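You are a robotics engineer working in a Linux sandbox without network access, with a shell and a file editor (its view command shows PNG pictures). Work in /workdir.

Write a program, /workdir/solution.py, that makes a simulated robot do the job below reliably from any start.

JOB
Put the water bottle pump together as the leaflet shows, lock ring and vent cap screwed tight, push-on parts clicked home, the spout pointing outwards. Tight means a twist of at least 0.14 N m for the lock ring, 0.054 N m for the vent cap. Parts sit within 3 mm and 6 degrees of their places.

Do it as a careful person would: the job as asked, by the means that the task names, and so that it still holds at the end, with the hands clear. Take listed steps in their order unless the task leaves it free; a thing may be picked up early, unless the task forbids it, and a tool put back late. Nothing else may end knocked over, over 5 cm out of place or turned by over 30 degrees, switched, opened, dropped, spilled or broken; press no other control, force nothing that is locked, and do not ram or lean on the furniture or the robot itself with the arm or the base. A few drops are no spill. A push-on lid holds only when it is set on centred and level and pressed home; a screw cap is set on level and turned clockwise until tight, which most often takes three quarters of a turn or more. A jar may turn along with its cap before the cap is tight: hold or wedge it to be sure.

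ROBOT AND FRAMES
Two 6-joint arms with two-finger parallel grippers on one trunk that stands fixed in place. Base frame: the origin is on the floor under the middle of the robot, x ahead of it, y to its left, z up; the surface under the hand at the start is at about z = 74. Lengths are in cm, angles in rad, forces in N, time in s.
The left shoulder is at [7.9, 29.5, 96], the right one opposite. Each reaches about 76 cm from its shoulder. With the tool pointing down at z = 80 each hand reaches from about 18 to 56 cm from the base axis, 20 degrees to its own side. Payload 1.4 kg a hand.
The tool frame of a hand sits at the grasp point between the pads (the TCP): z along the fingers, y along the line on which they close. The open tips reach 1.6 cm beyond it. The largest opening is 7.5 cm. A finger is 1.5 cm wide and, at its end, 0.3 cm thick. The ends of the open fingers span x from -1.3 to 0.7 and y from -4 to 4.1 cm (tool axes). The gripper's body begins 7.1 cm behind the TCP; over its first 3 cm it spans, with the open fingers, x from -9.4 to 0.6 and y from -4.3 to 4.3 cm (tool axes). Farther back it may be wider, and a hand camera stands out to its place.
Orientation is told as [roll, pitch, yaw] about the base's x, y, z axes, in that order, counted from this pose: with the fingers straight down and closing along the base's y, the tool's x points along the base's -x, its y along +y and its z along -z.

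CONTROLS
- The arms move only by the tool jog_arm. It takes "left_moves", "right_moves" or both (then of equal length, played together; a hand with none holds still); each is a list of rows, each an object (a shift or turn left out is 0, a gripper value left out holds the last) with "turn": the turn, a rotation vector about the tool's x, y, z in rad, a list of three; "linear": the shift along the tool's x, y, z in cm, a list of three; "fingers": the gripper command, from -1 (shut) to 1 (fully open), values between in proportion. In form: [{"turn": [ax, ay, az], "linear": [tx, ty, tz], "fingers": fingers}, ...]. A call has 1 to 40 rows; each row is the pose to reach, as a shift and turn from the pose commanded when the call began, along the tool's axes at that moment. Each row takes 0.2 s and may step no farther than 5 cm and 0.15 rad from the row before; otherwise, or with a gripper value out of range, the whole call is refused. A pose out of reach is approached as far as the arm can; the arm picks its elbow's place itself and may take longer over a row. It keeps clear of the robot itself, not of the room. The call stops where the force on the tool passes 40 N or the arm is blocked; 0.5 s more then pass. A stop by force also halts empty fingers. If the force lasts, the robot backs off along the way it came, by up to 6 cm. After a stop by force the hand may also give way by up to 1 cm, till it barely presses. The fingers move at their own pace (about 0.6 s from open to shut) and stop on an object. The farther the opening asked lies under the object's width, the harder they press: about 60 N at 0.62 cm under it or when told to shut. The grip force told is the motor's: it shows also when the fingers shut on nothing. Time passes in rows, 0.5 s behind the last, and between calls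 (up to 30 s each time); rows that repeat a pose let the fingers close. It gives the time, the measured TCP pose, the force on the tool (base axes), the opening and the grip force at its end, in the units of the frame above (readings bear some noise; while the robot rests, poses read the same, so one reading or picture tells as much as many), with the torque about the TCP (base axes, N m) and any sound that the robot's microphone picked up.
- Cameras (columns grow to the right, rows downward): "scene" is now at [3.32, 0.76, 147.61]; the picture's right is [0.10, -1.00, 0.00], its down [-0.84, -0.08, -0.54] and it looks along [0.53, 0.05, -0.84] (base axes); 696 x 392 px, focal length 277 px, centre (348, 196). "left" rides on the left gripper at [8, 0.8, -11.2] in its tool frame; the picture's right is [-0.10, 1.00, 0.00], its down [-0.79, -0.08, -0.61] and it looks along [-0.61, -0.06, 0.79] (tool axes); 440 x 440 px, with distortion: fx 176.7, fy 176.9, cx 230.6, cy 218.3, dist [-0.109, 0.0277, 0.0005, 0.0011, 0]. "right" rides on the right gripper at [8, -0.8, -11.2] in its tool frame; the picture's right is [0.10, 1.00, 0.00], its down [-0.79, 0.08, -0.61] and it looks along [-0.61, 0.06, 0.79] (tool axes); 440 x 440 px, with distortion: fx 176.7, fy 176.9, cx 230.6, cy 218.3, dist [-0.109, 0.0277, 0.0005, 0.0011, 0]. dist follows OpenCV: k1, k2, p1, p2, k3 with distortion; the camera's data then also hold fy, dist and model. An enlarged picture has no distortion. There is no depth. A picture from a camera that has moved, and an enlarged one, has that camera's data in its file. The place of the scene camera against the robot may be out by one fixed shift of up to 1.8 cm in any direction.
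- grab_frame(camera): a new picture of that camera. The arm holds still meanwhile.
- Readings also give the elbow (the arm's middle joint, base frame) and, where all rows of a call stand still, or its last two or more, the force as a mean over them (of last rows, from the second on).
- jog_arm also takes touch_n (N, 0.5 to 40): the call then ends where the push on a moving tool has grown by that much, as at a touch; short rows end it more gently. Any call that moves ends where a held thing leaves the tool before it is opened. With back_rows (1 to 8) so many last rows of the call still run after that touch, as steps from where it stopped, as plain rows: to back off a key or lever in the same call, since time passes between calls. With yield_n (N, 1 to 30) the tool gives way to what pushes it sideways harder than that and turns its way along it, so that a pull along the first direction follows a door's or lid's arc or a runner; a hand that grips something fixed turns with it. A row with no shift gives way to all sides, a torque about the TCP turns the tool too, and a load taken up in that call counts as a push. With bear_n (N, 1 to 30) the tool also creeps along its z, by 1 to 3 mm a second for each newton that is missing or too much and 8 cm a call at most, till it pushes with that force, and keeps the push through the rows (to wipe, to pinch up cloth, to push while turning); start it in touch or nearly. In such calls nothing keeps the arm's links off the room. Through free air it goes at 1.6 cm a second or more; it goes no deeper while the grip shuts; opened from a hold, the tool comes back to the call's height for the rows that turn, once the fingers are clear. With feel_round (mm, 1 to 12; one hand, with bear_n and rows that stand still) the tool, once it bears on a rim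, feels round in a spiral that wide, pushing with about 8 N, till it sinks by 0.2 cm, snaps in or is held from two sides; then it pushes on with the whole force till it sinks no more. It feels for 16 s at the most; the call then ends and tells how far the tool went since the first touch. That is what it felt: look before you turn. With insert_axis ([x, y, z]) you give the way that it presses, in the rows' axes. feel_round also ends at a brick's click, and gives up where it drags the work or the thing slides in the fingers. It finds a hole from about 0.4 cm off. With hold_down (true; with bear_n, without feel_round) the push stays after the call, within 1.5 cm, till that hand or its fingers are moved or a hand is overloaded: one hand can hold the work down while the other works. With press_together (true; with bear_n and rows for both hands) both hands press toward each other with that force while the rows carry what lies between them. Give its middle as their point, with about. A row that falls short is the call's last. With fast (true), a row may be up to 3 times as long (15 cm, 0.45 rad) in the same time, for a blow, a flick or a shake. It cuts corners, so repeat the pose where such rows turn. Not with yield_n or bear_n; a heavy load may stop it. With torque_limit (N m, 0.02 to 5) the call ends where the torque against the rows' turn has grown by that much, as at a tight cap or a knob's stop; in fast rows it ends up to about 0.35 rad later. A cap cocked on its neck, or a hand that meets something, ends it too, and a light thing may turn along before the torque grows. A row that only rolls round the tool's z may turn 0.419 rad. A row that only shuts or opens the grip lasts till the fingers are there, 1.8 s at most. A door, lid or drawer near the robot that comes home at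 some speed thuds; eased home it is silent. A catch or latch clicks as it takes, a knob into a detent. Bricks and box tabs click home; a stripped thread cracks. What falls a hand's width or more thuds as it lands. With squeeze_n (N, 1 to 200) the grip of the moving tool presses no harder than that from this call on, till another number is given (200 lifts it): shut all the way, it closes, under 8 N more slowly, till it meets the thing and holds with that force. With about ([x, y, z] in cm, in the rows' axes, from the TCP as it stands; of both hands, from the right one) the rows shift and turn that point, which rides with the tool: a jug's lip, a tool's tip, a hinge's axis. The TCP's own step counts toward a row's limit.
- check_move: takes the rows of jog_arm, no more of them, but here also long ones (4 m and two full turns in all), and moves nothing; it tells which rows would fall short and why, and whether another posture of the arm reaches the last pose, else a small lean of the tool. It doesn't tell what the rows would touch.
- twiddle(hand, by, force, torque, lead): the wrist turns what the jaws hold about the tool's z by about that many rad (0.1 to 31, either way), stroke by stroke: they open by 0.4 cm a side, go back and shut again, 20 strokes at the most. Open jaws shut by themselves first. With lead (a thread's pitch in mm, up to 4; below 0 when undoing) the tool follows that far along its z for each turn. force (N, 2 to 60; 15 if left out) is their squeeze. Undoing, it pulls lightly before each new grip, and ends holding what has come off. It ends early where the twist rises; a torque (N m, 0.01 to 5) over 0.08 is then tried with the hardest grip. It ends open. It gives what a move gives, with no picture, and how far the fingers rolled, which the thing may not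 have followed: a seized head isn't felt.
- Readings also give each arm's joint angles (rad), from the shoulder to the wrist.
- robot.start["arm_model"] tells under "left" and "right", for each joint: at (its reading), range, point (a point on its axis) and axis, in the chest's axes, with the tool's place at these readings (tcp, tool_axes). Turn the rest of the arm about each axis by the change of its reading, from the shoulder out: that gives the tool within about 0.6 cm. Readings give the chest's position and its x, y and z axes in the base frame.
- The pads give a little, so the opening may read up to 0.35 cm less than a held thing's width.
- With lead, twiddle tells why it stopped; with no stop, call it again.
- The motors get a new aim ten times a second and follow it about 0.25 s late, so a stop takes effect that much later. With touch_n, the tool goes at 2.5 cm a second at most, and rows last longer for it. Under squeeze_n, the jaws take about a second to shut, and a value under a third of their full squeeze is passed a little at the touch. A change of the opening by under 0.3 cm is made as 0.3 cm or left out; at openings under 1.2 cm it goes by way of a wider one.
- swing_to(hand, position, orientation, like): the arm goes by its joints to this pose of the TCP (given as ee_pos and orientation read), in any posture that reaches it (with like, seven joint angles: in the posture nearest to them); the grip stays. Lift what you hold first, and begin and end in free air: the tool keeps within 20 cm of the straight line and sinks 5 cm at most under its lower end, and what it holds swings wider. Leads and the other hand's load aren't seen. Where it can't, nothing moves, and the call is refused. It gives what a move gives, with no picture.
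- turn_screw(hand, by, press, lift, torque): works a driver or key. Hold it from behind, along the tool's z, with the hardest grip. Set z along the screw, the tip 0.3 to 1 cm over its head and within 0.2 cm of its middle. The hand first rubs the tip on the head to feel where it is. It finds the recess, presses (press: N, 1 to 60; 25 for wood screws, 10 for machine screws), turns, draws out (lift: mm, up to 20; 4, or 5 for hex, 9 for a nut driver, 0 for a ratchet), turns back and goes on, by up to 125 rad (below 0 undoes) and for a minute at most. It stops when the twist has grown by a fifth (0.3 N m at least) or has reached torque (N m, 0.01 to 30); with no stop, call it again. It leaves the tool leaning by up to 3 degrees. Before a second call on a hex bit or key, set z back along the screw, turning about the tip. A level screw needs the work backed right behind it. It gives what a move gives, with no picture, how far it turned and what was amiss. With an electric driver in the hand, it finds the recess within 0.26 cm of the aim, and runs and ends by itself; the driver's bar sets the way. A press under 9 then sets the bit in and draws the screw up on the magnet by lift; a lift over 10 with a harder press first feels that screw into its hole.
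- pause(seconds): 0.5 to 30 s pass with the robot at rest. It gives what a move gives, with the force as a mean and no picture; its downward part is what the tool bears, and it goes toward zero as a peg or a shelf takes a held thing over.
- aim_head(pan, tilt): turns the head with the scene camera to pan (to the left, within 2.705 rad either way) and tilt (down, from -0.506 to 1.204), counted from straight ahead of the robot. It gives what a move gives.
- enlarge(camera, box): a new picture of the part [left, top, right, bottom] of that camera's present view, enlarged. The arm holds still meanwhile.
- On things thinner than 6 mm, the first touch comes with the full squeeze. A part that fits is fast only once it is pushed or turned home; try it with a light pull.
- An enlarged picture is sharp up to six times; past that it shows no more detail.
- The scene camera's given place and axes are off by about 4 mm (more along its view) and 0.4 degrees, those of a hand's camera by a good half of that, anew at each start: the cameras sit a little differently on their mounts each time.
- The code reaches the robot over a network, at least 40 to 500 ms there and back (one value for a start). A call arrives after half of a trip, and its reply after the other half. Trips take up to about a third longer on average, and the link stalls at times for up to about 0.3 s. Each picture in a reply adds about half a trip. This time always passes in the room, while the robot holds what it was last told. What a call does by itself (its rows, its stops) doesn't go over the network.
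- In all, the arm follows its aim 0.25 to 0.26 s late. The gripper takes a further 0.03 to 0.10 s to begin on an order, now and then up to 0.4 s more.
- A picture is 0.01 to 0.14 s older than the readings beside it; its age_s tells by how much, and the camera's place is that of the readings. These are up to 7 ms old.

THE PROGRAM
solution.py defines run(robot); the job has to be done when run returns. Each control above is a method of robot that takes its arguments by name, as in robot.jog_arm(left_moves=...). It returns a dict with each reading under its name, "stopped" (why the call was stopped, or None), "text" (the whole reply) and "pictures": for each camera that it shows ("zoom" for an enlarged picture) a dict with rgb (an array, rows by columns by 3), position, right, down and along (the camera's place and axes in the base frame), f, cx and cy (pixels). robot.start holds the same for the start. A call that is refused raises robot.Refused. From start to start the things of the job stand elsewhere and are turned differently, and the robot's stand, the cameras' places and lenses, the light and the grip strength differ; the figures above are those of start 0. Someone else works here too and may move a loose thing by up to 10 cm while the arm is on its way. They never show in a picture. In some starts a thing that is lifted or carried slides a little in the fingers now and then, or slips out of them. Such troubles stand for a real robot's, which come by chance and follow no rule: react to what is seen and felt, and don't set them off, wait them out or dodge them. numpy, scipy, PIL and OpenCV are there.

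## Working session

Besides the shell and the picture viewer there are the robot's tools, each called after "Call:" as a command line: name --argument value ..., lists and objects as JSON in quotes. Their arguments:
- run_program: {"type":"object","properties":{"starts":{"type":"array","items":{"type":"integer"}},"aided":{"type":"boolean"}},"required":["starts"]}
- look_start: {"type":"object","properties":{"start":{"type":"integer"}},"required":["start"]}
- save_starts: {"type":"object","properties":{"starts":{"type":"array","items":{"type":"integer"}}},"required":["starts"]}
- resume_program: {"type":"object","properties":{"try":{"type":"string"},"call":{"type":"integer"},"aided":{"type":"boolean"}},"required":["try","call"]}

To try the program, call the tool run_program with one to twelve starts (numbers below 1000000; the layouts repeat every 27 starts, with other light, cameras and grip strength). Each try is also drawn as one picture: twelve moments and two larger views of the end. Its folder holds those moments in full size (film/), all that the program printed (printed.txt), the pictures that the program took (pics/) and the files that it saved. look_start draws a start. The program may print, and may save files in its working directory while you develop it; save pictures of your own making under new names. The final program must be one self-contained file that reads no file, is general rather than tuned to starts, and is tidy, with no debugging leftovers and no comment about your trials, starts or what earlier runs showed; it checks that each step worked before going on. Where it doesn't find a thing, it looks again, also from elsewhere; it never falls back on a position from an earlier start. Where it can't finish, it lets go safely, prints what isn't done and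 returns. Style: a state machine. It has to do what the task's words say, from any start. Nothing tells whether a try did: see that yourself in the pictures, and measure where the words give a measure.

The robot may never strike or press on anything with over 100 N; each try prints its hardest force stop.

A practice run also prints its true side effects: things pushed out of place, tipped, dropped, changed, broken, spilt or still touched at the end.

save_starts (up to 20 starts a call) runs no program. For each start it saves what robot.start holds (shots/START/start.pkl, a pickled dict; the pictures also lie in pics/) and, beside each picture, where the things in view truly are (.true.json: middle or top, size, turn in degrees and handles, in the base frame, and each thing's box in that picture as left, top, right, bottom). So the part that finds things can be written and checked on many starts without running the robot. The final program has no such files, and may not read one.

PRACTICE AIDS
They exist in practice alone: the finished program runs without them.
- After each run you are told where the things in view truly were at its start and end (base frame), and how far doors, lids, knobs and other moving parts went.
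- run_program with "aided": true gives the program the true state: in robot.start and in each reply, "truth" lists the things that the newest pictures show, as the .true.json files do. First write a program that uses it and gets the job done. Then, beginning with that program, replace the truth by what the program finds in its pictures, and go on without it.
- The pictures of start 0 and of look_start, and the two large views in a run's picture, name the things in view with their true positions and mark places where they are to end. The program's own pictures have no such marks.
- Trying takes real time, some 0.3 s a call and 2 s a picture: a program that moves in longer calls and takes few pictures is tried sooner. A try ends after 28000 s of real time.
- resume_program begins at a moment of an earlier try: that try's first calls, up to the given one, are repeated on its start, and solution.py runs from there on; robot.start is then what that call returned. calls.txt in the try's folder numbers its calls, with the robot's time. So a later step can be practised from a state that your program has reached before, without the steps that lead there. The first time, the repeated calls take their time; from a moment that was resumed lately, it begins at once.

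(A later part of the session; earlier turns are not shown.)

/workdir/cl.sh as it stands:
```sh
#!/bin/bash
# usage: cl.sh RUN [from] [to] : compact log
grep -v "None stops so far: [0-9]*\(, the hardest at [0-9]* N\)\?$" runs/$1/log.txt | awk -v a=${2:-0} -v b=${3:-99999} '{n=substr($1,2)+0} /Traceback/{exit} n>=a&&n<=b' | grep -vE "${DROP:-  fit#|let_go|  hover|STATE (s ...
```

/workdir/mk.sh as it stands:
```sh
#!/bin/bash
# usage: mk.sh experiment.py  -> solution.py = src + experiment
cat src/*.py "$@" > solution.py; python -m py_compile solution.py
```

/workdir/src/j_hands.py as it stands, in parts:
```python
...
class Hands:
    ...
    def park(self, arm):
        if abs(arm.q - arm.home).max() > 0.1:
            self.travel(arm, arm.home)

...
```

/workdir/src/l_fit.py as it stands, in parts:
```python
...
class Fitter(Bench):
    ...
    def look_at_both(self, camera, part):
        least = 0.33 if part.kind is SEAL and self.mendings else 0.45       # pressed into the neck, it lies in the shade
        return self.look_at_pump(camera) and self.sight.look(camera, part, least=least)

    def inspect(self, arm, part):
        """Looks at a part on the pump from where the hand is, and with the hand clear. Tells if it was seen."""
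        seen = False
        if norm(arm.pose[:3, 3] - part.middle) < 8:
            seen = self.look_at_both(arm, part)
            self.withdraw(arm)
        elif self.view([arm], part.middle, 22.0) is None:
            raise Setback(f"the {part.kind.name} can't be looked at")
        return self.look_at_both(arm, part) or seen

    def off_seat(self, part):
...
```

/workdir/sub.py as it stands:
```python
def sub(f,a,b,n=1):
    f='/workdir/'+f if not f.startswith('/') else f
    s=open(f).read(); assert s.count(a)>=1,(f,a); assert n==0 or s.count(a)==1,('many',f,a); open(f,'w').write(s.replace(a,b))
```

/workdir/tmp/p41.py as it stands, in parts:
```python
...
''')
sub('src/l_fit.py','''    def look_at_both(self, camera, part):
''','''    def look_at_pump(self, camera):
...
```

View /workdir/tmp/m.png

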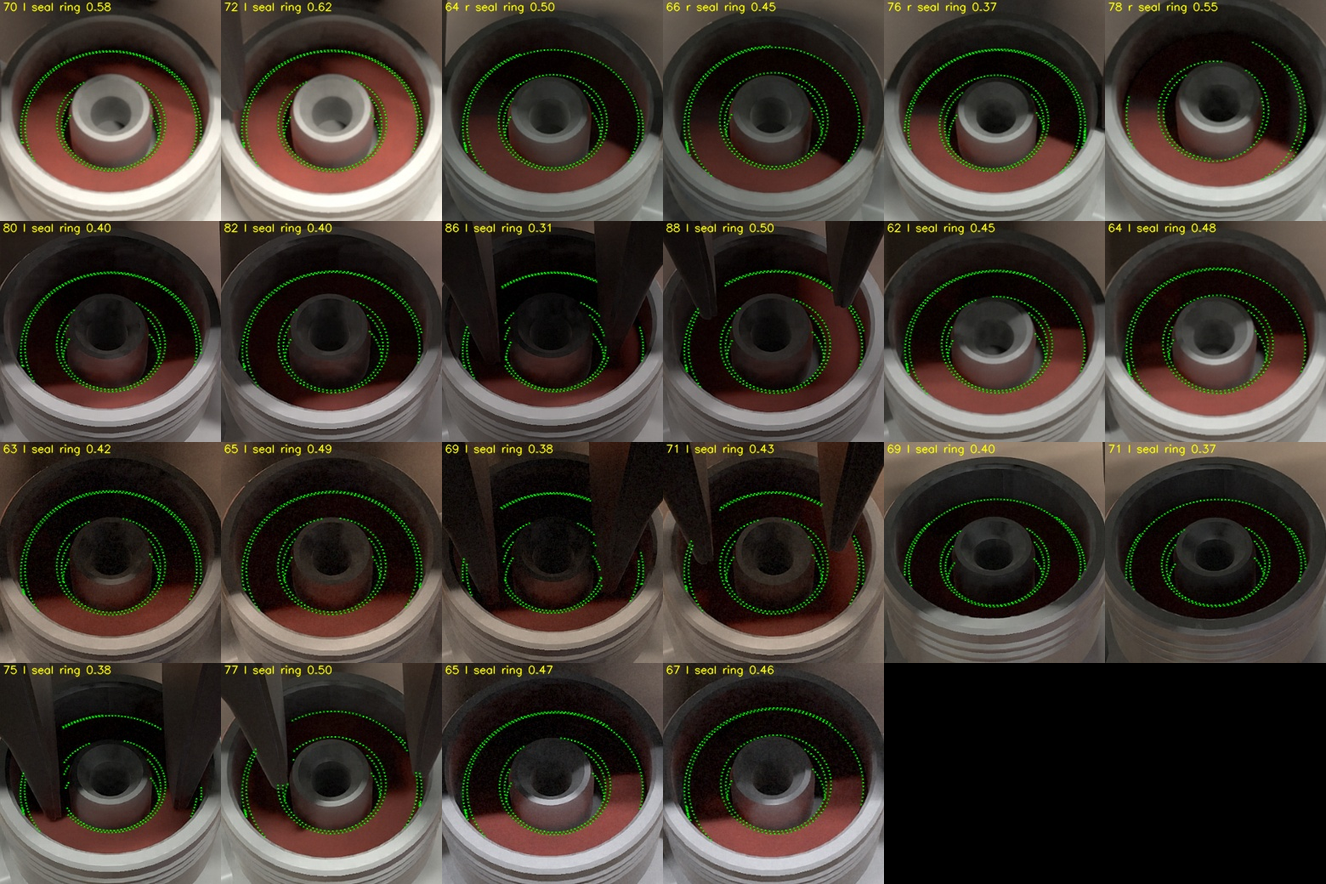

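```bash
cd /workdir && sleep 150; cat tmp/pt0.txt; cat > tmp/p42.py <<'EOF'
from sub import sub
sub('src/l_fit.py','''        return self.look_at_both(arm, part) or seen
''','''        if self.look_at_both(arm, part) or seen:
            return True
        self.park(arm)      # the hand's shadow may be in the way
        return self.look_at_both(self.sight.head, part)
''')
EOF
PYTHONPATH=.:$PYTHONPATH python tmp/p42.py
```

```text
0 body(49,1) 19s DONE: cap:R span1.0 | body:R ->(37,-16,-72) pipe:R pipe:L ->(44,0,30) pipe:R | spout:R(0.2) spout:L ->(35,4,-131) spout:R(0.2) | top:R ||
1 body(45,-16) 24s DONE: cap:R(0.4) ->(38,-36,118) cap:R span0.9 | body:R ->(42,-18,-70) pipe:L pipe:R | spout:L(0.2) spout:R | top:R(0.4) ->(40,-36,34) top:R ||
2 body(59,0) 23s DONE: cap:R span1.1 | body:R ->(42,-5,-44) pipe:R(0.2) pipe:L ->(38,6,-2) pipe:R | spout:L(0.2) spout:R | top:R ||
3 body(57,-11) 24s DONE: cap:R ->(36,2,63) cap:L span1.0 | body:L ->(40,-4,-45) pipe:R(0.5) pipe:L ->(36,8,12) pipe:R | spout:R(0.2) spout:L ->(38,8,-168) spout:R | top:L(0.8) ->(48,-22,-21) top:R ||
4 body(49,1) 22s DONE: cap:R span1.0 | body:R ->(38,-4,-46) pipe:L ->(39,27,-105) pipe:L pipe:R | spout:R(0.5) spout:L ->(39,8,-131) spout:R(0.2) | top:R(0.6) ->(40,-34,103) top:R ||
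5 body(42,-12) 28s DONE: cap:L(0.4) ->(38,-4,-23) cap:R span1.0 | body:R ->(39,-12,-51) pipe:L(0.2) pipe:R | spout:L(0.2) spout:R | top:R ||
6 body(52,-11) 28s DONE: cap:L ->(36,8,141) cap:R span0.9 | body:R ->(40,-12,-51) pipe:L(0.7) pipe:R | spout:R(0.8) ->(40,15,-68) spout:L(0.2) spout:R | top:R ||
7 body(39,2) 26s DONE: cap:R(0.8) ->(30,-4,41) cap:L span0.9 | body:L ->(38,2,45) pipe:R(0.5) pipe:L | spout:R(0.5) spout:L | top:L ||
8 body(39,26) 25s DONE: cap:L span1.0 | body:L ->(42,7,46) pipe:L(0.5) ->(37,25,-109) pipe:L pipe:R ->(26,2,-10) pipe:L | spout:R(0.2) spout:L | top:R(0.4) ->(28,-2,140) top:L ||
9 body(51,-16) 20s DONE: cap:R span1.0 | body:R ->(42,-8,-46) pipe:R(0.5) pipe:L ->(36,8,-21) pipe:R | spout:R spout:L ->(42,6,-134) spout:R(0.2) | top:R ||
10 body(34,-12) 27s DONE: cap:R span0.9 | body:R ->(38,-16,-72) pipe:L(0.5) pipe:R | spout:L(0.2) spout:R | top:R ||
11 body(34,-19) 26s DONE: cap:R span0.9 | body:R ->(40,-12,-51) pipe:L(0.2) pipe:R | spout:L(0.5) spout:R | top:R ||
12 body(37,-14) 33s DONE: cap:L ->(36,-2,129) cap:R span0.9 | body:R ->(42,-8,-46) pipe:R pipe:L ->(38,6,-36) pipe:R | spout:R(0.8) ->(35,16,-66) spout:L(0.2) spout:R | top:R(0.4) ->(38,-36,62) top:R ||
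13 body(35,4) 30s DONE:
   !! fetch: no way to bring the seal ring
   | ball:L | cage:R(0.4) ->(38,-36,-84) cage:R | body:L ->(48,16,-98) bellows:R(0.8) ->(30,-4,-7) bellows:L | ring:R ->(30,-4,-79) ring:L span0.8 | cap:R(0.4) ->(30,-4,82) cap:L span0.9 | body:L ->(36,-3,-48) pipe:R(0.2) pipe:L ->(38,6,-36) pipe:R | spout:R(0.2) spout:L ->(39,8,-131) spout:R | top:R |
14 body(52,6) 30s DONE: cap:R span0.9 | body:R ->(37,3,46) pipe:L pipe:R ->(30,-4,-21) pipe:L | spout:R ->(34,-20,96) spout:R spout:L | top:L(0.6) ->(38,24,106) top:L ||
15 body(53,1) 25s DONE: cap:L span1.1 | body:L ->(42,16,69) pipe:R(0.5) pipe:L | spout:R ->(40,-31,-80) spout:R(0.2) spout:L | top:R(0.8) ->(38,-6,-62) top:L ||
16 body(53,-15) 26s DONE: cap:R span1.0 | body:R ->(36,-3,-48) pipe:R pipe:L ->(36,8,-36) pipe:R | spout:R(0.2) spout:L ->(38,8,-168) spout:R | top:R ||
17 body(46,30) 33s DONE: cap:L span1.1 | body:L ->(40,-6,-46) pipe:L(0.5) pipe:R | spout:R ->(38,-35,70) spout:R(0.2) spout:L ->(36,6,-168) spout:R | top:R ||
18 body(55,5) 23s DONE: cap:L span1.0 | body:L ->(38,3,46) pipe:R pipe:L | spout:R(0.2) spout:L | top:L ||
19 body(51,0) 48s DONE: cap:R span0.9 | body:R ->(38,6,48) pipe:R(0.2) pipe:L | spout:R(0.5) ->(33,-16,-52) spout:R(0.2) spout:L | top:L ||
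```

```bash
cd /workdir && ./mk.sh exp/dev.py
```

```text
(no output)
```

Call:
run_program --starts '[20,21,22,23,24,25,26,4]'

```text
start 20: the program ran to its end; ended at 1352 s after 756 calls; force stops 0; side effects: pump riser is still touched; picture: runs/041_start20/film.png
truly, at the start (base frame, cm): pump body middle [30.1, 50.1, 76.9], turned 85.0 degrees; seal ring middle [54.4, 45.8, 74.4], turned -22.0 degrees; valve ball middle [41.3, 30.9, 75.2], turned -47.0 degrees; bellows middle [43.4, 52.4, 77.6], turned 2.0 degrees; valve cage middle [36.9, 40.8, 75.3], turned -95.0 degrees; lock ring middle [25.6, 37.6, 74.9], turned -41.0 degrees; vent cap middle [33.7, 32.8, 74.8], turned 113.0 degrees; riser pipe middle [46.5, 38.7, 74.8], turned -5.0 degrees; spout middle [71.4, 21.3, 74.8], turned -167.0 degrees; press top middle [54.3, 25.5, 75.0], turned -167.0 degrees; small dish middle [41.3, 30.9, 74.5], turned -47.0 degrees
truly, at the end (base frame, cm): pump body middle [43.2, 18.4, 76.9], turned 69.0 degrees; seal ring middle [43.1, 18.3, 78.4], turned 68.0 degrees; valve ball middle [43.1, 18.3, 79.8], turned -27.0 degrees; bellows middle [43.1, 18.2, 82.4], turned 54.0 degrees; valve cage middle [43.1, 18.3, 80.1], turned -86.0 degrees; lock ring middle [43.1, 18.3, 79.3], turned 11.0 degrees; vent cap middle [41.4, 13.8, 78.0], turned -98.0 degrees; riser pipe middle [30.6, -39.3, 102.4], turned 176.0 degrees; spout middle [71.4, 21.3, 74.8], turned -167.0 degrees; press top middle [54.3, 25.5, 75.0], turned -167.0 degrees; small dish middle [41.3, 30.9, 74.5], turned -47.0 degrees
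fit: the pump body is not where it was
fetch: nowhere to put the riser pipe
recover: nowhere to put the riser pipe
recover: nowhere to put the riser pipe
recover: nowhere to put the riser pipe
EXC py", line 2442, in work
    state = state() if self.visits <= PATIENCE else self.give_up()
            ~~~~~^^
  File "solution.py", line 2715, in g
    if D.troubles.count(D.troubles[-1])>TROUBLES: raise TooLong()
                                                  ^^^^^^^^^^^^^^^
<run_path>.TooLong

start 21: the program ran to its end; ended at 766 s after 476 calls; force stops 0; side effects: pump body is still touched; picture: runs/041_start21/film.png
truly, at the start (base frame, cm): pump body middle [60.2, 31.3, 76.9], turned 28.0 degrees; seal ring middle [35.5, 29.0, 74.4], turned -93.0 degrees; valve ball middle [41.5, 19.2, 75.2], turned -64.0 degrees; bellows middle [47.5, 0.8, 77.6], turned -141.0 degrees; valve cage middle [54.7, 7.8, 75.3], turned -24.0 degrees; lock ring middle [39.1, 8.6, 74.9], turned 121.0 degrees; vent cap middle [53.8, -21.3, 74.8], turned -47.0 degrees; riser pipe middle [51.5, 17.5, 74.8], turned -139.0 degrees; spout middle [42.1, -11.3, 74.8], turned 112.0 degrees; press top middle [61.4, -7.5, 75.0], turned -77.0 degrees; new lamp disc middle [42.0, -40.0, 74.9], turned -90.0 degrees; small dish middle [41.5, 19.2, 74.5], turned -64.0 degrees; spot lamp base middle [49.0, -55.0, 76.9], turned -90.0 degrees; frosted lens middle [52.0, -37.0, 74.8], turned -90.0 degrees; burnt lamp disc middle [38.0, -65.0, 74.9], turned -90.0 degrees; reflector middle [60.0, -43.0, 75.2], turned -90.0 degrees
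truly, at the end (base frame, cm): pump body middle [31.0, 39.3, 98.9], turned 48.0 degrees; seal ring middle [30.6, 39.1, 100.3], turned -23.0 degrees; valve ball middle [30.2, 39.0, 101.7], turned -33.0 degrees; bellows middle [47.5, 0.8, 77.6], turned -141.0 degrees; valve cage middle [30.1, 38.9, 102.0], turned -85.0 degrees; lock ring middle [39.1, 8.6, 74.9], turned 121.0 degrees; vent cap middle [53.8, -21.3, 74.8], turned -47.0 degrees; riser pipe middle [51.5, 17.5, 74.8], turned -139.0 degrees; spout middle [42.1, -11.3, 74.8], turned 112.0 degrees; press top middle [61.4, -7.5, 75.0], turned -77.0 degrees; new lamp disc middle [42.0, -40.0, 74.9], turned -90.0 degrees; frosted lens middle [52.0, -37.0, 74.8], turned -90.0 degrees; small dish middle [41.5, 19.2, 74.5], turned -64.0 degrees; spot lamp base middle [49.0, -55.0, 76.9], turned -90.0 degrees; burnt lamp disc middle [38.0, -65.0, 74.9], turned -90.0 degrees; reflector middle [60.0, -43.0, 75.2], turned -90.0 degrees
survey: the pump body is nowhere to be seen
fetch: the pump body is not where it was
survey: the pump body is nowhere to be seen
survey: the pump body is nowhere to be seen
EXC py", line 2442, in work
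    state = state() if self.visits <= PATIENCE else self.give_up()
            ~~~~~^^
  File "solution.py", line 2715, in g
    if D.troubles.count(D.troubles[-1])>TROUBLES: raise TooLong()
                                                  ^^^^^^^^^^^^^^^
<run_path>.TooLong

start 22: the program ran to its end; ended at 280 s after 269 calls; force stops 0; side effects: none; picture: runs/041_start22/film.png
truly, at the start (base frame, cm): pump body middle [53.0, -5.2, 76.9], turned -90.0 degrees; seal ring middle [41.0, -15.1, 74.4], turned 44.0 degrees; valve ball middle [46.2, 8.4, 75.2], turned -93.0 degrees; bellows middle [60.0, -23.5, 77.6], turned 42.0 degrees; valve cage middle [44.6, 18.5, 75.3], turned 168.0 degrees; lock ring middle [53.5, 23.7, 74.9], turned -37.0 degrees; vent cap middle [34.4, -14.2, 74.8], turned 161.0 degrees; riser pipe middle [46.9, -7.1, 74.8], turned 164.0 degrees; spout middle [59.8, -14.8, 74.8], turned -5.0 degrees; press top middle [39.9, -1.9, 75.0], turned -166.0 degrees; small dish middle [46.2, 8.4, 74.5], turned -93.0 degrees
truly, at the end (base frame, cm): pump body middle [44.1, -7.1, 77.7], turned -80.0 degrees; seal ring middle [41.0, -15.1, 74.4], turned 44.0 degrees; valve ball middle [46.2, 8.4, 75.2], turned -93.0 degrees; bellows middle [60.0, -23.5, 77.6], turned 42.0 degrees; valve cage middle [44.6, 18.5, 75.3], turned 168.0 degrees; lock ring middle [53.5, 23.7, 74.9], turned -37.0 degrees; vent cap middle [34.4, -14.2, 74.8], turned 161.0 degrees; riser pipe middle [42.5, -7.5, 74.8], turned 151.0 degrees; spout middle [59.8, -14.8, 74.8], turned -5.0 degrees; press top middle [39.9, -1.9, 75.0], turned -166.0 degrees; new lamp disc middle [42.0, -55.0, 74.9], turned -90.0 degrees; frosted lens middle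 [52.0, -52.0, 74.8], turned -90.0 degrees
fetch: the right arm stopped in row 5 (right hand): the held thing left the tool; the commanded pose is now the measured one
survey: the pump body is nowhere to be seen
survey: the pump body is nowhere to be seen
survey: the pump body is nowhere to be seen
EXC py", line 2442, in work
    state = state() if self.visits <= PATIENCE else self.give_up()
            ~~~~~^^
  File "solution.py", line 2715, in g
    if D.troubles.count(D.troubles[-1])>TROUBLES: raise TooLong()
                                                  ^^^^^^^^^^^^^^^
<run_path>.TooLong

start 23: the program ran to its end; ended at 1950 s after 1069 calls; force stops 0; side effects: none; picture: runs/041_start23/film.png
truly, at the start (base frame, cm): pump body middle [49.6, -4.7, 76.9], turned 73.0 degrees; seal ring middle [66.8, 8.7, 74.4], turned 160.0 degrees; valve ball middle [52.0, 7.6, 75.2], turned -117.0 degrees; bellows middle [49.9, 21.8, 77.6], turned 73.0 degrees; valve cage middle [37.8, 7.6, 75.3], turned -5.0 degrees; lock ring middle [49.6, 32.6, 74.9], turned 23.0 degrees; vent cap middle [58.3, 0.5, 74.8], turned -168.0 degrees; riser pipe middle [40.0, -8.5, 74.8], turned 26.0 degrees; spout middle [40.1, -20.2, 74.8], turned 118.0 degrees; press top middle [60.9, -7.5, 75.0], turned 150.0 degrees; small dish middle [52.0, 7.6, 74.5], turned -117.0 degrees; new lamp disc middle [42.0, -50.0, 74.9], turned -90.0 degrees
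truly, at the end (base frame, cm): pump body middle [40.7, 4.1, 76.9], turned 47.0 degrees; seal ring middle [40.6, 4.0, 78.4], turned -121.0 degrees; valve ball middle [40.6, 4.0, 79.8], turned 164.0 degrees; bellows middle [40.6, 4.0, 82.4], turned -35.0 degrees; valve cage middle [40.6, 4.0, 80.1], turned -83.0 degrees; lock ring middle [40.6, 4.0, 79.3], turned -106.0 degrees; vent cap middle [37.3, 0.5, 78.0], turned 59.0 degrees; riser pipe middle [44.0, 7.6, 80.4], turned -172.0 degrees; spout middle [46.0, 9.7, 83.6], turned 46.0 degrees; press top middle [40.6, 4.0, 86.0], turned -134.0 degrees; new lamp disc middle [42.0, -50.0, 74.9], turned -90.0 degrees; frosted lens middle [52.0, -47.0, 74.8], turned -90.0 degrees; spot lamp base middle [49.0, -65.0, 76.9], turned -90.0 degrees; reflector middle [60.0, -53.0, 75.2], turned -90.0 degrees
The pump is put together.

start 24: the program ran to its end; ended at 2279 s after 1150 calls; force stops 0; side effects: none; picture: runs/041_start24/film.png
truly, at the start (base frame, cm): pump body middle [26.7, -15.2, 76.9], turned 75.0 degrees; seal ring middle [31.8, 24.8, 74.4], turned -90.0 degrees; valve ball middle [40.9, -3.4, 75.2], turned -112.0 degrees; bellows middle [39.3, 21.7, 77.6], turned 156.0 degrees; valve cage middle [47.9, 17.5, 75.3], turned -180.0 degrees; lock ring middle [49.4, 6.8, 74.9], turned 90.0 degrees; vent cap middle [38.7, 6.1, 74.8], turned -79.0 degrees; riser pipe middle [46.4, -13.0, 74.8], turned -103.0 degrees; spout middle [45.9, -22.5, 74.8], turned 66.0 degrees; press top middle [30.3, -0.5, 75.0], turned -133.0 degrees; small dish middle [40.9, -3.4, 74.5], turned -112.0 degrees; frosted lens middle [42.0, -52.0, 74.8], turned -90.0 degrees; new lamp disc middle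 [32.0, -55.0, 74.9], turned -90.0 degrees; leaflet middle [66.6, -1.9, 87.3], turned -92.0 degrees; reflector middle [50.0, -58.0, 75.2], turned -90.0 degrees
truly, at the end (base frame, cm): pump body middle [39.8, 10.3, 76.9], turned 52.0 degrees; seal ring middle [39.6, 10.2, 78.4], turned 128.0 degrees; valve ball middle [39.7, 10.2, 79.8], turned -133.0 degrees; bellows middle [39.8, 10.1, 82.4], turned 72.0 degrees; valve cage middle [39.7, 10.2, 80.1], turned 141.0 degrees; lock ring middle [39.7, 10.2, 79.3], turned 60.0 degrees; vent cap middle [36.8, 6.4, 78.0], turned -151.0 degrees; riser pipe middle [42.8, 14.1, 80.4], turned -175.0 degrees; spout middle [44.6, 16.3, 83.6], turned 52.0 degrees; press top middle [39.8, 10.1, 86.0], turned -157.0 degrees; new lamp disc middle [32.0, -55.0, 74.9], turned -90.0 degrees; frosted lens middle [42.0, -52.0, 74.8], turned -90.0 degrees; reflector middle [50.0, -58.0, 75.2], turned -90.0 degrees; spot lamp base middle [39.0, -70.0, 76.9], turned -90.0 degrees
fetch: the riser pipe can't be handed over as it is held
The pump is put together.

start 25: the program ran to its end; ended at 1285 s after 707 calls; force stops 0; side effects: pump riser is still touched; picture: runs/041_start25/film.png
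truly, at the start (base frame, cm): pump body middle [49.7, 41.8, 76.9], turned 34.0 degrees; seal ring middle [42.3, 50.1, 74.4], turned -171.0 degrees; valve ball middle [34.1, 45.5, 75.2], turned -34.0 degrees; bellows middle [34.0, 33.8, 77.6], turned 140.0 degrees; valve cage middle [34.9, 54.4, 75.3], turned 138.0 degrees; lock ring middle [26.7, 56.6, 74.9], turned -51.0 degrees; vent cap middle [57.6, 23.9, 74.8], turned -109.0 degrees; riser pipe middle [65.7, 11.2, 74.8], turned -151.0 degrees; spout middle [40.2, 28.1, 74.8], turned 164.0 degrees; press top middle [69.4, 30.9, 75.0], turned 89.0 degrees; small dish middle [34.1, 45.5, 74.5], turned -34.0 degrees; pump carton middle [47.4, 79.9, 81.5], turned -31.0 degrees
truly, at the end (base frame, cm): pump body middle [45.7, 16.2, 76.9], turned 67.0 degrees; seal ring middle [45.6, 16.0, 78.4], turned -149.0 degrees; valve ball middle [45.7, 16.0, 79.8], turned -12.0 degrees; bellows middle [45.7, 16.1, 82.4], turned -60.0 degrees; valve cage middle [45.7, 16.0, 80.1], turned 145.0 degrees; lock ring middle [45.7, 16.0, 79.3], turned 41.0 degrees; vent cap middle [43.8, 11.6, 78.0], turned 20.0 degrees; riser pipe middle [30.8, -38.5, 101.4], turned 176.0 degrees; spout middle [40.2, 28.1, 74.8], turned 164.0 degrees; press top middle [69.4, 30.9, 75.0], turned 89.0 degrees; small dish middle [34.1, 45.5, 74.5], turned -34.0 degrees
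fetch: nowhere to put the riser pipe
recover: nowhere to put the riser pipe
recover: nowhere to put the riser pipe
recover: nowhere to put the riser pipe
EXC py", line 2442, in work
    state = state() if self.visits <= PATIENCE else self.give_up()
            ~~~~~^^
  File "solution.py", line 2715, in g
    if D.troubles.count(D.troubles[-1])>TROUBLES: raise TooLong()
                                                  ^^^^^^^^^^^^^^^
<run_path>.TooLong

start 26: the program ran to its end; ended at 339 s after 208 calls; force stops 0; side effects: none; picture: runs/041_start26/film.png
truly, at the start (base frame, cm): pump body middle [56.0, 18.4, 76.9], turned 100.0 degrees; seal ring middle [63.0, -2.3, 74.4], turned -140.0 degrees; valve ball middle [49.5, 7.0, 75.2], turned -143.0 degrees; bellows middle [42.2, -12.4, 77.6], turned 139.0 degrees; valve cage middle [74.9, 16.5, 75.3], turned -177.0 degrees; lock ring middle [47.7, -20.8, 74.9], turned 167.0 degrees; vent cap middle [40.6, -26.1, 74.8], turned -111.0 degrees; riser pipe middle [51.2, -11.7, 74.8], turned -89.0 degrees; spout middle [34.8, -19.0, 74.8], turned -103.0 degrees; press top middle [44.5, -1.5, 75.0], turned -125.0 degrees; small dish middle [49.5, 7.0, 74.5], turned -143.0 degrees; frosted lens middle [14.1, -38.2, 74.8], turned -135.0 degrees; leaflet middle [67.8, -25.8, 87.3], turned -133.0 degrees
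truly, at the end (base frame, cm): pump body middle [56.0, 18.4, 76.9], turned 100.0 degrees; seal ring middle [56.2, 18.3, 78.4], turned 8.0 degrees; valve ball middle [56.1, 18.3, 79.8], turned -132.0 degrees; bellows middle [42.2, -12.4, 77.6], turned 139.0 degrees; valve cage middle [74.9, 16.5, 75.3], turned -177.0 degrees; lock ring middle [47.7, -20.8, 74.9], turned 167.0 degrees; vent cap middle [40.6, -26.1, 74.8], turned -111.0 degrees; riser pipe middle [51.2, -11.7, 74.8], turned -89.0 degrees; spout middle [34.8, -19.0, 74.8], turned -103.0 degrees; press top middle [44.5, -1.5, 75.0], turned -125.0 degrees; leaflet middle [21.8, -71.3, 87.3], turned -135.0 degrees; spot lamp base middle [-0.7, -48.8, 76.9], turned -135.0 degrees; leaflet middle [67.8, -25.8, 87.3], turned -133.0 degrees
fetch: no way to bring the valve cage
fetch: no way to bring the valve cage
fetch: no way to bring the valve cage
fetch: no way to bring the valve cage
EXC py", line 2442, in work
    state = state() if self.visits <= PATIENCE else self.give_up()
            ~~~~~^^
  File "solution.py", line 2715, in g
    if D.troubles.count(D.troubles[-1])>TROUBLES: raise TooLong()
                                                  ^^^^^^^^^^^^^^^
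<run_path>.TooLong

start 4: the program ran to its end; ended at 2165 s after 1157 calls; force stops 0; side effects: none; picture: runs/041_start4/film.png
truly, at the start (base frame, cm): pump body middle [49.0, 1.0, 76.9], turned -107.0 degrees; seal ring middle [38.4, 16.1, 74.4], turned 26.0 degrees; valve ball middle [48.7, 23.0, 75.2], turned -87.0 degrees; bellows middle [46.3, 34.7, 77.6], turned 109.0 degrees; valve cage middle [56.4, 14.1, 75.3], turned 126.0 degrees; lock ring middle [60.9, 23.2, 74.9], turned -9.0 degrees; vent cap middle [50.7, -24.2, 74.8], turned 116.0 degrees; riser pipe middle [37.4, 4.4, 74.8], turned -163.0 degrees; spout middle [42.4, -14.5, 74.8], turned 122.0 degrees; press top middle [45.8, 14.3, 75.0], turned -167.0 degrees; small dish middle [48.7, 23.0, 74.5], turned -87.0 degrees
truly, at the end (base frame, cm): pump body middle [38.4, -4.0, 76.9], turned -41.0 degrees; seal ring middle [38.2, -4.0, 78.4], turned -104.0 degrees; valve ball middle [38.3, -3.9, 79.8], turned 94.0 degrees; bellows middle [38.3, -4.0, 82.4], turned -23.0 degrees; valve cage middle [38.3, -3.9, 80.1], turned -122.0 degrees; lock ring middle [38.3, -3.9, 79.3], turned 94.0 degrees; vent cap middle [34.6, -0.8, 78.0], turned -27.0 degrees; riser pipe middle [42.1, -7.2, 80.4], turned -174.0 degrees; spout middle [44.2, -9.0, 83.6], turned -39.0 degrees; press top middle [38.3, -4.0, 86.0], turned 108.0 degrees; new lamp disc middle [42.0, -45.0, 74.9], turned -90.0 degrees; frosted lens middle [52.0, -42.0, 74.8], turned -90.0 degrees; small dish middle [48.7, 23.0, 74.5], turned -87.0 degrees; spot lamp base middle [49.0, -60.0, 76.9], turned -90.0 degrees; reflector middle [60.0, -48.0, 75.2], turned -90.0 degrees; burnt lamp disc middle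 [38.0, -70.0, 74.9], turned -90.0 degrees
The pump is put together.
```

```bash
cd /workdir; for n in 20 25; do echo == $n; W=170 ./cl.sh 041_start$n | grep -v "stroke\|@" | grep -E "parts|take|put_down|TROUBLE|move|hand_over|REPLY" | tail -22; done; echo == 22; DROP='let_go|  hover|station' W=200 ./cl.sh 041_start22 | grep -B22 -A12 -m1 TROUBLE
```

```text
== 20
180 take pump body left 0.00
191 put_down left 
207 take bellows left 0.00
268 take lock ring left 0.00
448 take vent cap left 0.00
462 TROUBLE Lost('the pump body is not where it was') reach < hold < set_on < fit
469 put_down left 
488 move pump body 
488 take pump body left 0.00
499 put_down left 
514 take vent cap left 0.00
687 move pump body 
687 take pump body left 0.00
696 put_down left 
711 take riser pipe left 0.00
723 hand_over left
727 take riser pipe right 0.00
739 TROUBLE Setback('nowhere to put the riser pipe') bring < fetch
744 TROUBLE Setback('nowhere to put the riser pipe') put_away < recover
748 TROUBLE Setback('nowhere to put the riser pipe') put_away < recover
752 TROUBLE Setback('nowhere to put the riser pipe') put_away < recover
756 TROUBLE Setback('nowhere to put the riser pipe') put_away < recover
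== 25
164 REPLY jog_arm None heard: snap
181 move pump body 
181 take pump body left 0.20
190 put_down left 
207 take bellows left 0.00
249 take lock ring left 0.00
438 take vent cap left 0.00
603 move pump body 
603 take pump body left 0.00
611 put_down left 
626 move riser pipe  
626 move riser pipe 
626 take riser pipe left 0.90
637 put_down left 
652 take riser pipe left 0.20
670 hand_over left
674 take riser pipe right 0.00
686 TROUBLE Setback('nowhere to put the riser pipe') bring < fetch
692 TROUBLE Setback('nowhere to put the riser pipe') put_away < recover
697 TROUBLE Setback('nowhere to put the riser pipe') put_away < recover
702 TROUBLE Setback('nowhere to put the riser pipe') put_away < recover
707 TROUBLE Setback('nowhere to put the riser pipe') put_away < recover
== 22
51 STATE recover seal ring
55 STATE survey seal ring
57 fit#41 s seal ring 0.78 182 [ 0.07 -0.03 -0.18] [0.1 0.  0.1]
58 fit#42 s dish 0.71 144 [-0.14 -0.04  0.22] [ 0.1 -0.4 -0.1]
58 fit#43 s valve cage 0.80 109 [-0.01  0.    0.01] [ 0. -0. -0.]
58 fit#44 s lock ring 0.91 161 [-0.11 -0.05  0.17] [ 0.2 -0.2 -0.3]
58 fit#45 s vent cap 0.89 49 [ 0.02 -0.01 -0.05] [-0.  -0.1  0. ]
58 fit#46 s press top 0.92 199 [-0.04  0.01  0.11] [ 0.  -0.2  0.1]
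59 fit#47 s spout 0.73 135 [ 0.06 -0.02 -0.09] [-0.3  0.1 -0. ]
59 fit#48 s bellows 0.82 261 [-0.13  0.05  0.16] [-0.  -0.1  0.6]
59 fit#49 s riser pipe 0.22 112 [-0.51  0.24  0.01] [-0.  -0.   1.9]
63 search pump body   -> False
63 search riser pipe   -> False
63 seek pump body
69 search pump body     -> False
73 search pump body    -> False
77 search pump body    -> False
84 search pump body   -> False
91 search pump body   -> False
97 search pump body   -> False
104 search pump body   -> False
109 search pump body     -> False
110 TROUBLE Setback('the pump body is nowhere to be seen') survey
110 STATE recover seal ring
110 STATE survey seal ring
112 fit#50 s dish 0.71 144 [-0.11 -0.03  0.18] [ 0.1 -0.4 -0.1]
112 fit#51 s valve cage 0.80 109 [-0.01  0.    0.01] [ 0. -0. -0.]
112 fit#52 s lock ring 0.91 161 [-0.09 -0.04  0.14] [ 0.2 -0.2 -0.2]
113 fit#53 s vent cap 0.89 49 [ 0.02 -0.01 -0.04] [-0.  -0.1  0. ]
113 fit#54 s press top 0.92 199 [-0.03  0.01  0.09] [ 0.  -0.2  0.1]
114 fit#55 s spout 0.73 135 [ 0.07 -0.02 -0.09] [-0.2  0.2 -0. ]
114 fit#56 s bellows 0.83 261 [-0.11  0.05  0.14] [-0.  -0.1  0.5]
114 fit#57 s seal ring 0.78 182 [ 0.08 -0.03 -0.16] [0.1 0.1 0.3]
114 search seal ring     -> True
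118 search pump body   -> False
```

```bash
cd /workdir && DROP='let_go|  hover|station|fit#.* s [^p]|fit#.* s press|descend' W=170 ./cl.sh 041_start21 | awk '/search .* False|TROUBLE|take|put_down|STATE|pump body|REPLY|seek/' | cut -c1-130 | awk 'NR>0' | head -120
```

```text
2 STATE wake seal ring
12 fit#9 s pump body 0.83 484 [ 0.22  0.11 -0.3 ] [-0.3  0.2 -0. ]
12 search pump body   -> True
41 STATE survey seal ring
44 fit#27 s pump body 0.83 488 [ 0.2   0.1  -0.26] [-0.2  0.2  0. ]
49 STATE fetch seal ring
49 move pump body 
49 move pump body 
49 move pump body 
49 take pump body left 0.40
51 fit#37 l pump body 0.66 581 [ 0.09 -0.03  0.11] [ 0.3  0.3 -0.4]
55 fit#38 l pump body 0.68 672 [ 0.02  0.05 -0.01] [0.2 0.2 0.1]
59 put_down left 
61 fit#39 l pump body 0.60 580 [0.5  0.1  0.16] [ 0.1 -0.8  0.3]
69 STATE survey seal ring
72 fit#40 s pump body 0.81 538 [-0.27 -0.01 -0.12] [-0.2  0.3  0.1]
77 STATE fetch seal ring
77 take seal ring left 0.00
85 STATE fit seal ring
87 fit#52 l pump body 0.67 608 [-0.07  0.09  0.05] [ 0.   0.2 -0.1]
95 fit#54 l pump body 0.69 558 [-0.01 -0.04  0.07] [0.1 0.1 0.1]
97 fit#56 s pump body 0.71 403 [ 0.08  0.05 -0.14] [-0.1  0.1  0. ]
100 fit#58 l pump body 0.68 548 [-0.03 -0.01  0.01] [0.2 0.2 0.1]
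105 STATE check seal ring
106 fit#60 l pump body 0.71 754 [ 0.05 -0.33  0.03] [0.1 0.1 0.3]
109 fit#62 l pump body 0.70 771 [-0.09  0.02  0.08] [ 0.2  0.2 -0.2]
110 STATE advance seal ring
112 STATE survey valve ball
114 fit#64 s pump body 0.78 598 [ 0.    0.03 -0.09] [-0.1  0.2  0.1]
118 STATE fetch valve ball
118 take valve ball left 0.00
130 STATE fit valve ball
132 fit#75 l pump body 0.68 800 [ 0.   -0.01  0.01] [0.2 0.  0.1]
142 fit#77 l pump body 0.67 796 [-0.    0.02 -0.01] [ 0.2  0.1 -0.2]
144 fit#79 s pump body 0.73 475 [ 0.06  0.05 -0.1 ] [0.  0.  0.2]
147 fit#81 l pump body 0.68 797 [ 0.02  0.02 -0.03] [ 0.1  0.  -0.2]
153 STATE check valve ball
154 fit#83 l pump body 0.63 712 [-0.01  0.02 -0.02] [0.1 0.2 0.1]
157 fit#85 l pump body 0.64 775 [-0.06  0.01  0.03] [0.1 0.1 0.1]
158 STATE advance valve ball
159 STATE survey valve cage
161 fit#87 s pump body 0.75 587 [-0.01  0.   -0.08] [-0.1  0.2  0.3]
165 STATE fetch valve cage
165 take valve cage left 0.00
177 STATE fit valve cage
179 fit#98 l pump body 0.68 792 [-0.04  0.06 -0.02] [0.2 0.  0.3]
190 fit#100 l pump body 0.65 691 [ 0.07 -0.03 -0.01] [ 0.1 -0.1  0.2]
192 fit#102 s pump body 0.70 440 [ 0.    0.01 -0.02] [ 0.1 -0.   0.3]
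198 fit#104 l pump body 0.65 685 [ 0.01 -0.02  0.  ] [0.1 0.  0.1]
209 REPLY jog_arm None heard: snap
212 STATE check valve cage
213 fit#106 l pump body 0.70 468 [ 0.06 -0.05  0.  ] [0.1 0.1 0.3]
216 fit#108 l pump body 0.26 590 [0.17 0.05 0.03] [0.4 0.  0.1]
217 fit#109 l pump body 0.30 424 [ 0.98 -0.84 -0.02] [-0.3  0.1 -4. ]
217 STATE advance valve cage
219 STATE survey bellows
221 fit#110 s pump body 0.05 557 [-0.06 -0.   -0.01] [-0.1 -0.   1.7]
231 search pump body   -> False
231 seek pump body
238 search pump body   -> False
242 search pump body    -> False
248 search pump body   -> False
255 search pump body   -> False
263 search pump body   -> False
270 search pump body   -> False
274 search pump body    -> False
280 search pump body   -> False
281 TROUBLE Setback('the pump body is nowhere to be seen') survey
281 STATE recover bellows
281 STATE survey bellows
291 search pump body   -> False
291 seek pump body
298 fit#125 l pump body 0.52 35 [-0.01 -0.26 -0.05] [ 0.1 -0.  -0.2]
298 search pump body   -> True
299 STATE fetch bellows
299 move pump body 
299 take pump body right 0.00
301 fit#126 r pump body 0.13 673 [-0.05  0.01  0.02] [-0.   0.6  0.2]
301 STATE recover bellows
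302 STATE survey bellows
304 fit#127 s pump body 0.15 566 [-2.18 -0.99 -0.06] [ 0.  -0.3  1. ]
313 search pump body   -> False
313 seek pump body
320 search pump body   -> False
325 search pump body     -> False
329 search pump body    -> False
336 search pump body   -> False
343 search pump body   -> False
348 search pump body     -> False
353 search pump body     -> False
360 search pump body   -> False
361 TROUBLE Setback('the pump body is nowhere to be seen') survey
361 STATE recover bellows
361 STATE survey bellows
371 search pump body   -> False
371 seek pump body
378 search pump body   -> False
383 search pump body     -> False
388 search pump body     -> False
394 search pump body   -> False
401 search pump body   -> False
407 search pump body   -> False
414 search pump body   -> False
419 search pump body     -> False
420 TROUBLE Setback('the pump body is nowhere to be seen') survey
420 STATE recover bellows
420 STATE survey bellows
430 search pump body   -> False
430 seek pump body
436 search pump body   -> False
441 search pump body     -> False
446 search pump body     -> False
452 search pump body   -> False
459 search pump body   -> False
466 search pump body   -> False
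471 search pump body     -> False
475 search pump body    -> False
476 TROUBLE Setback('the pump body is nowhere to be seen') survey
```

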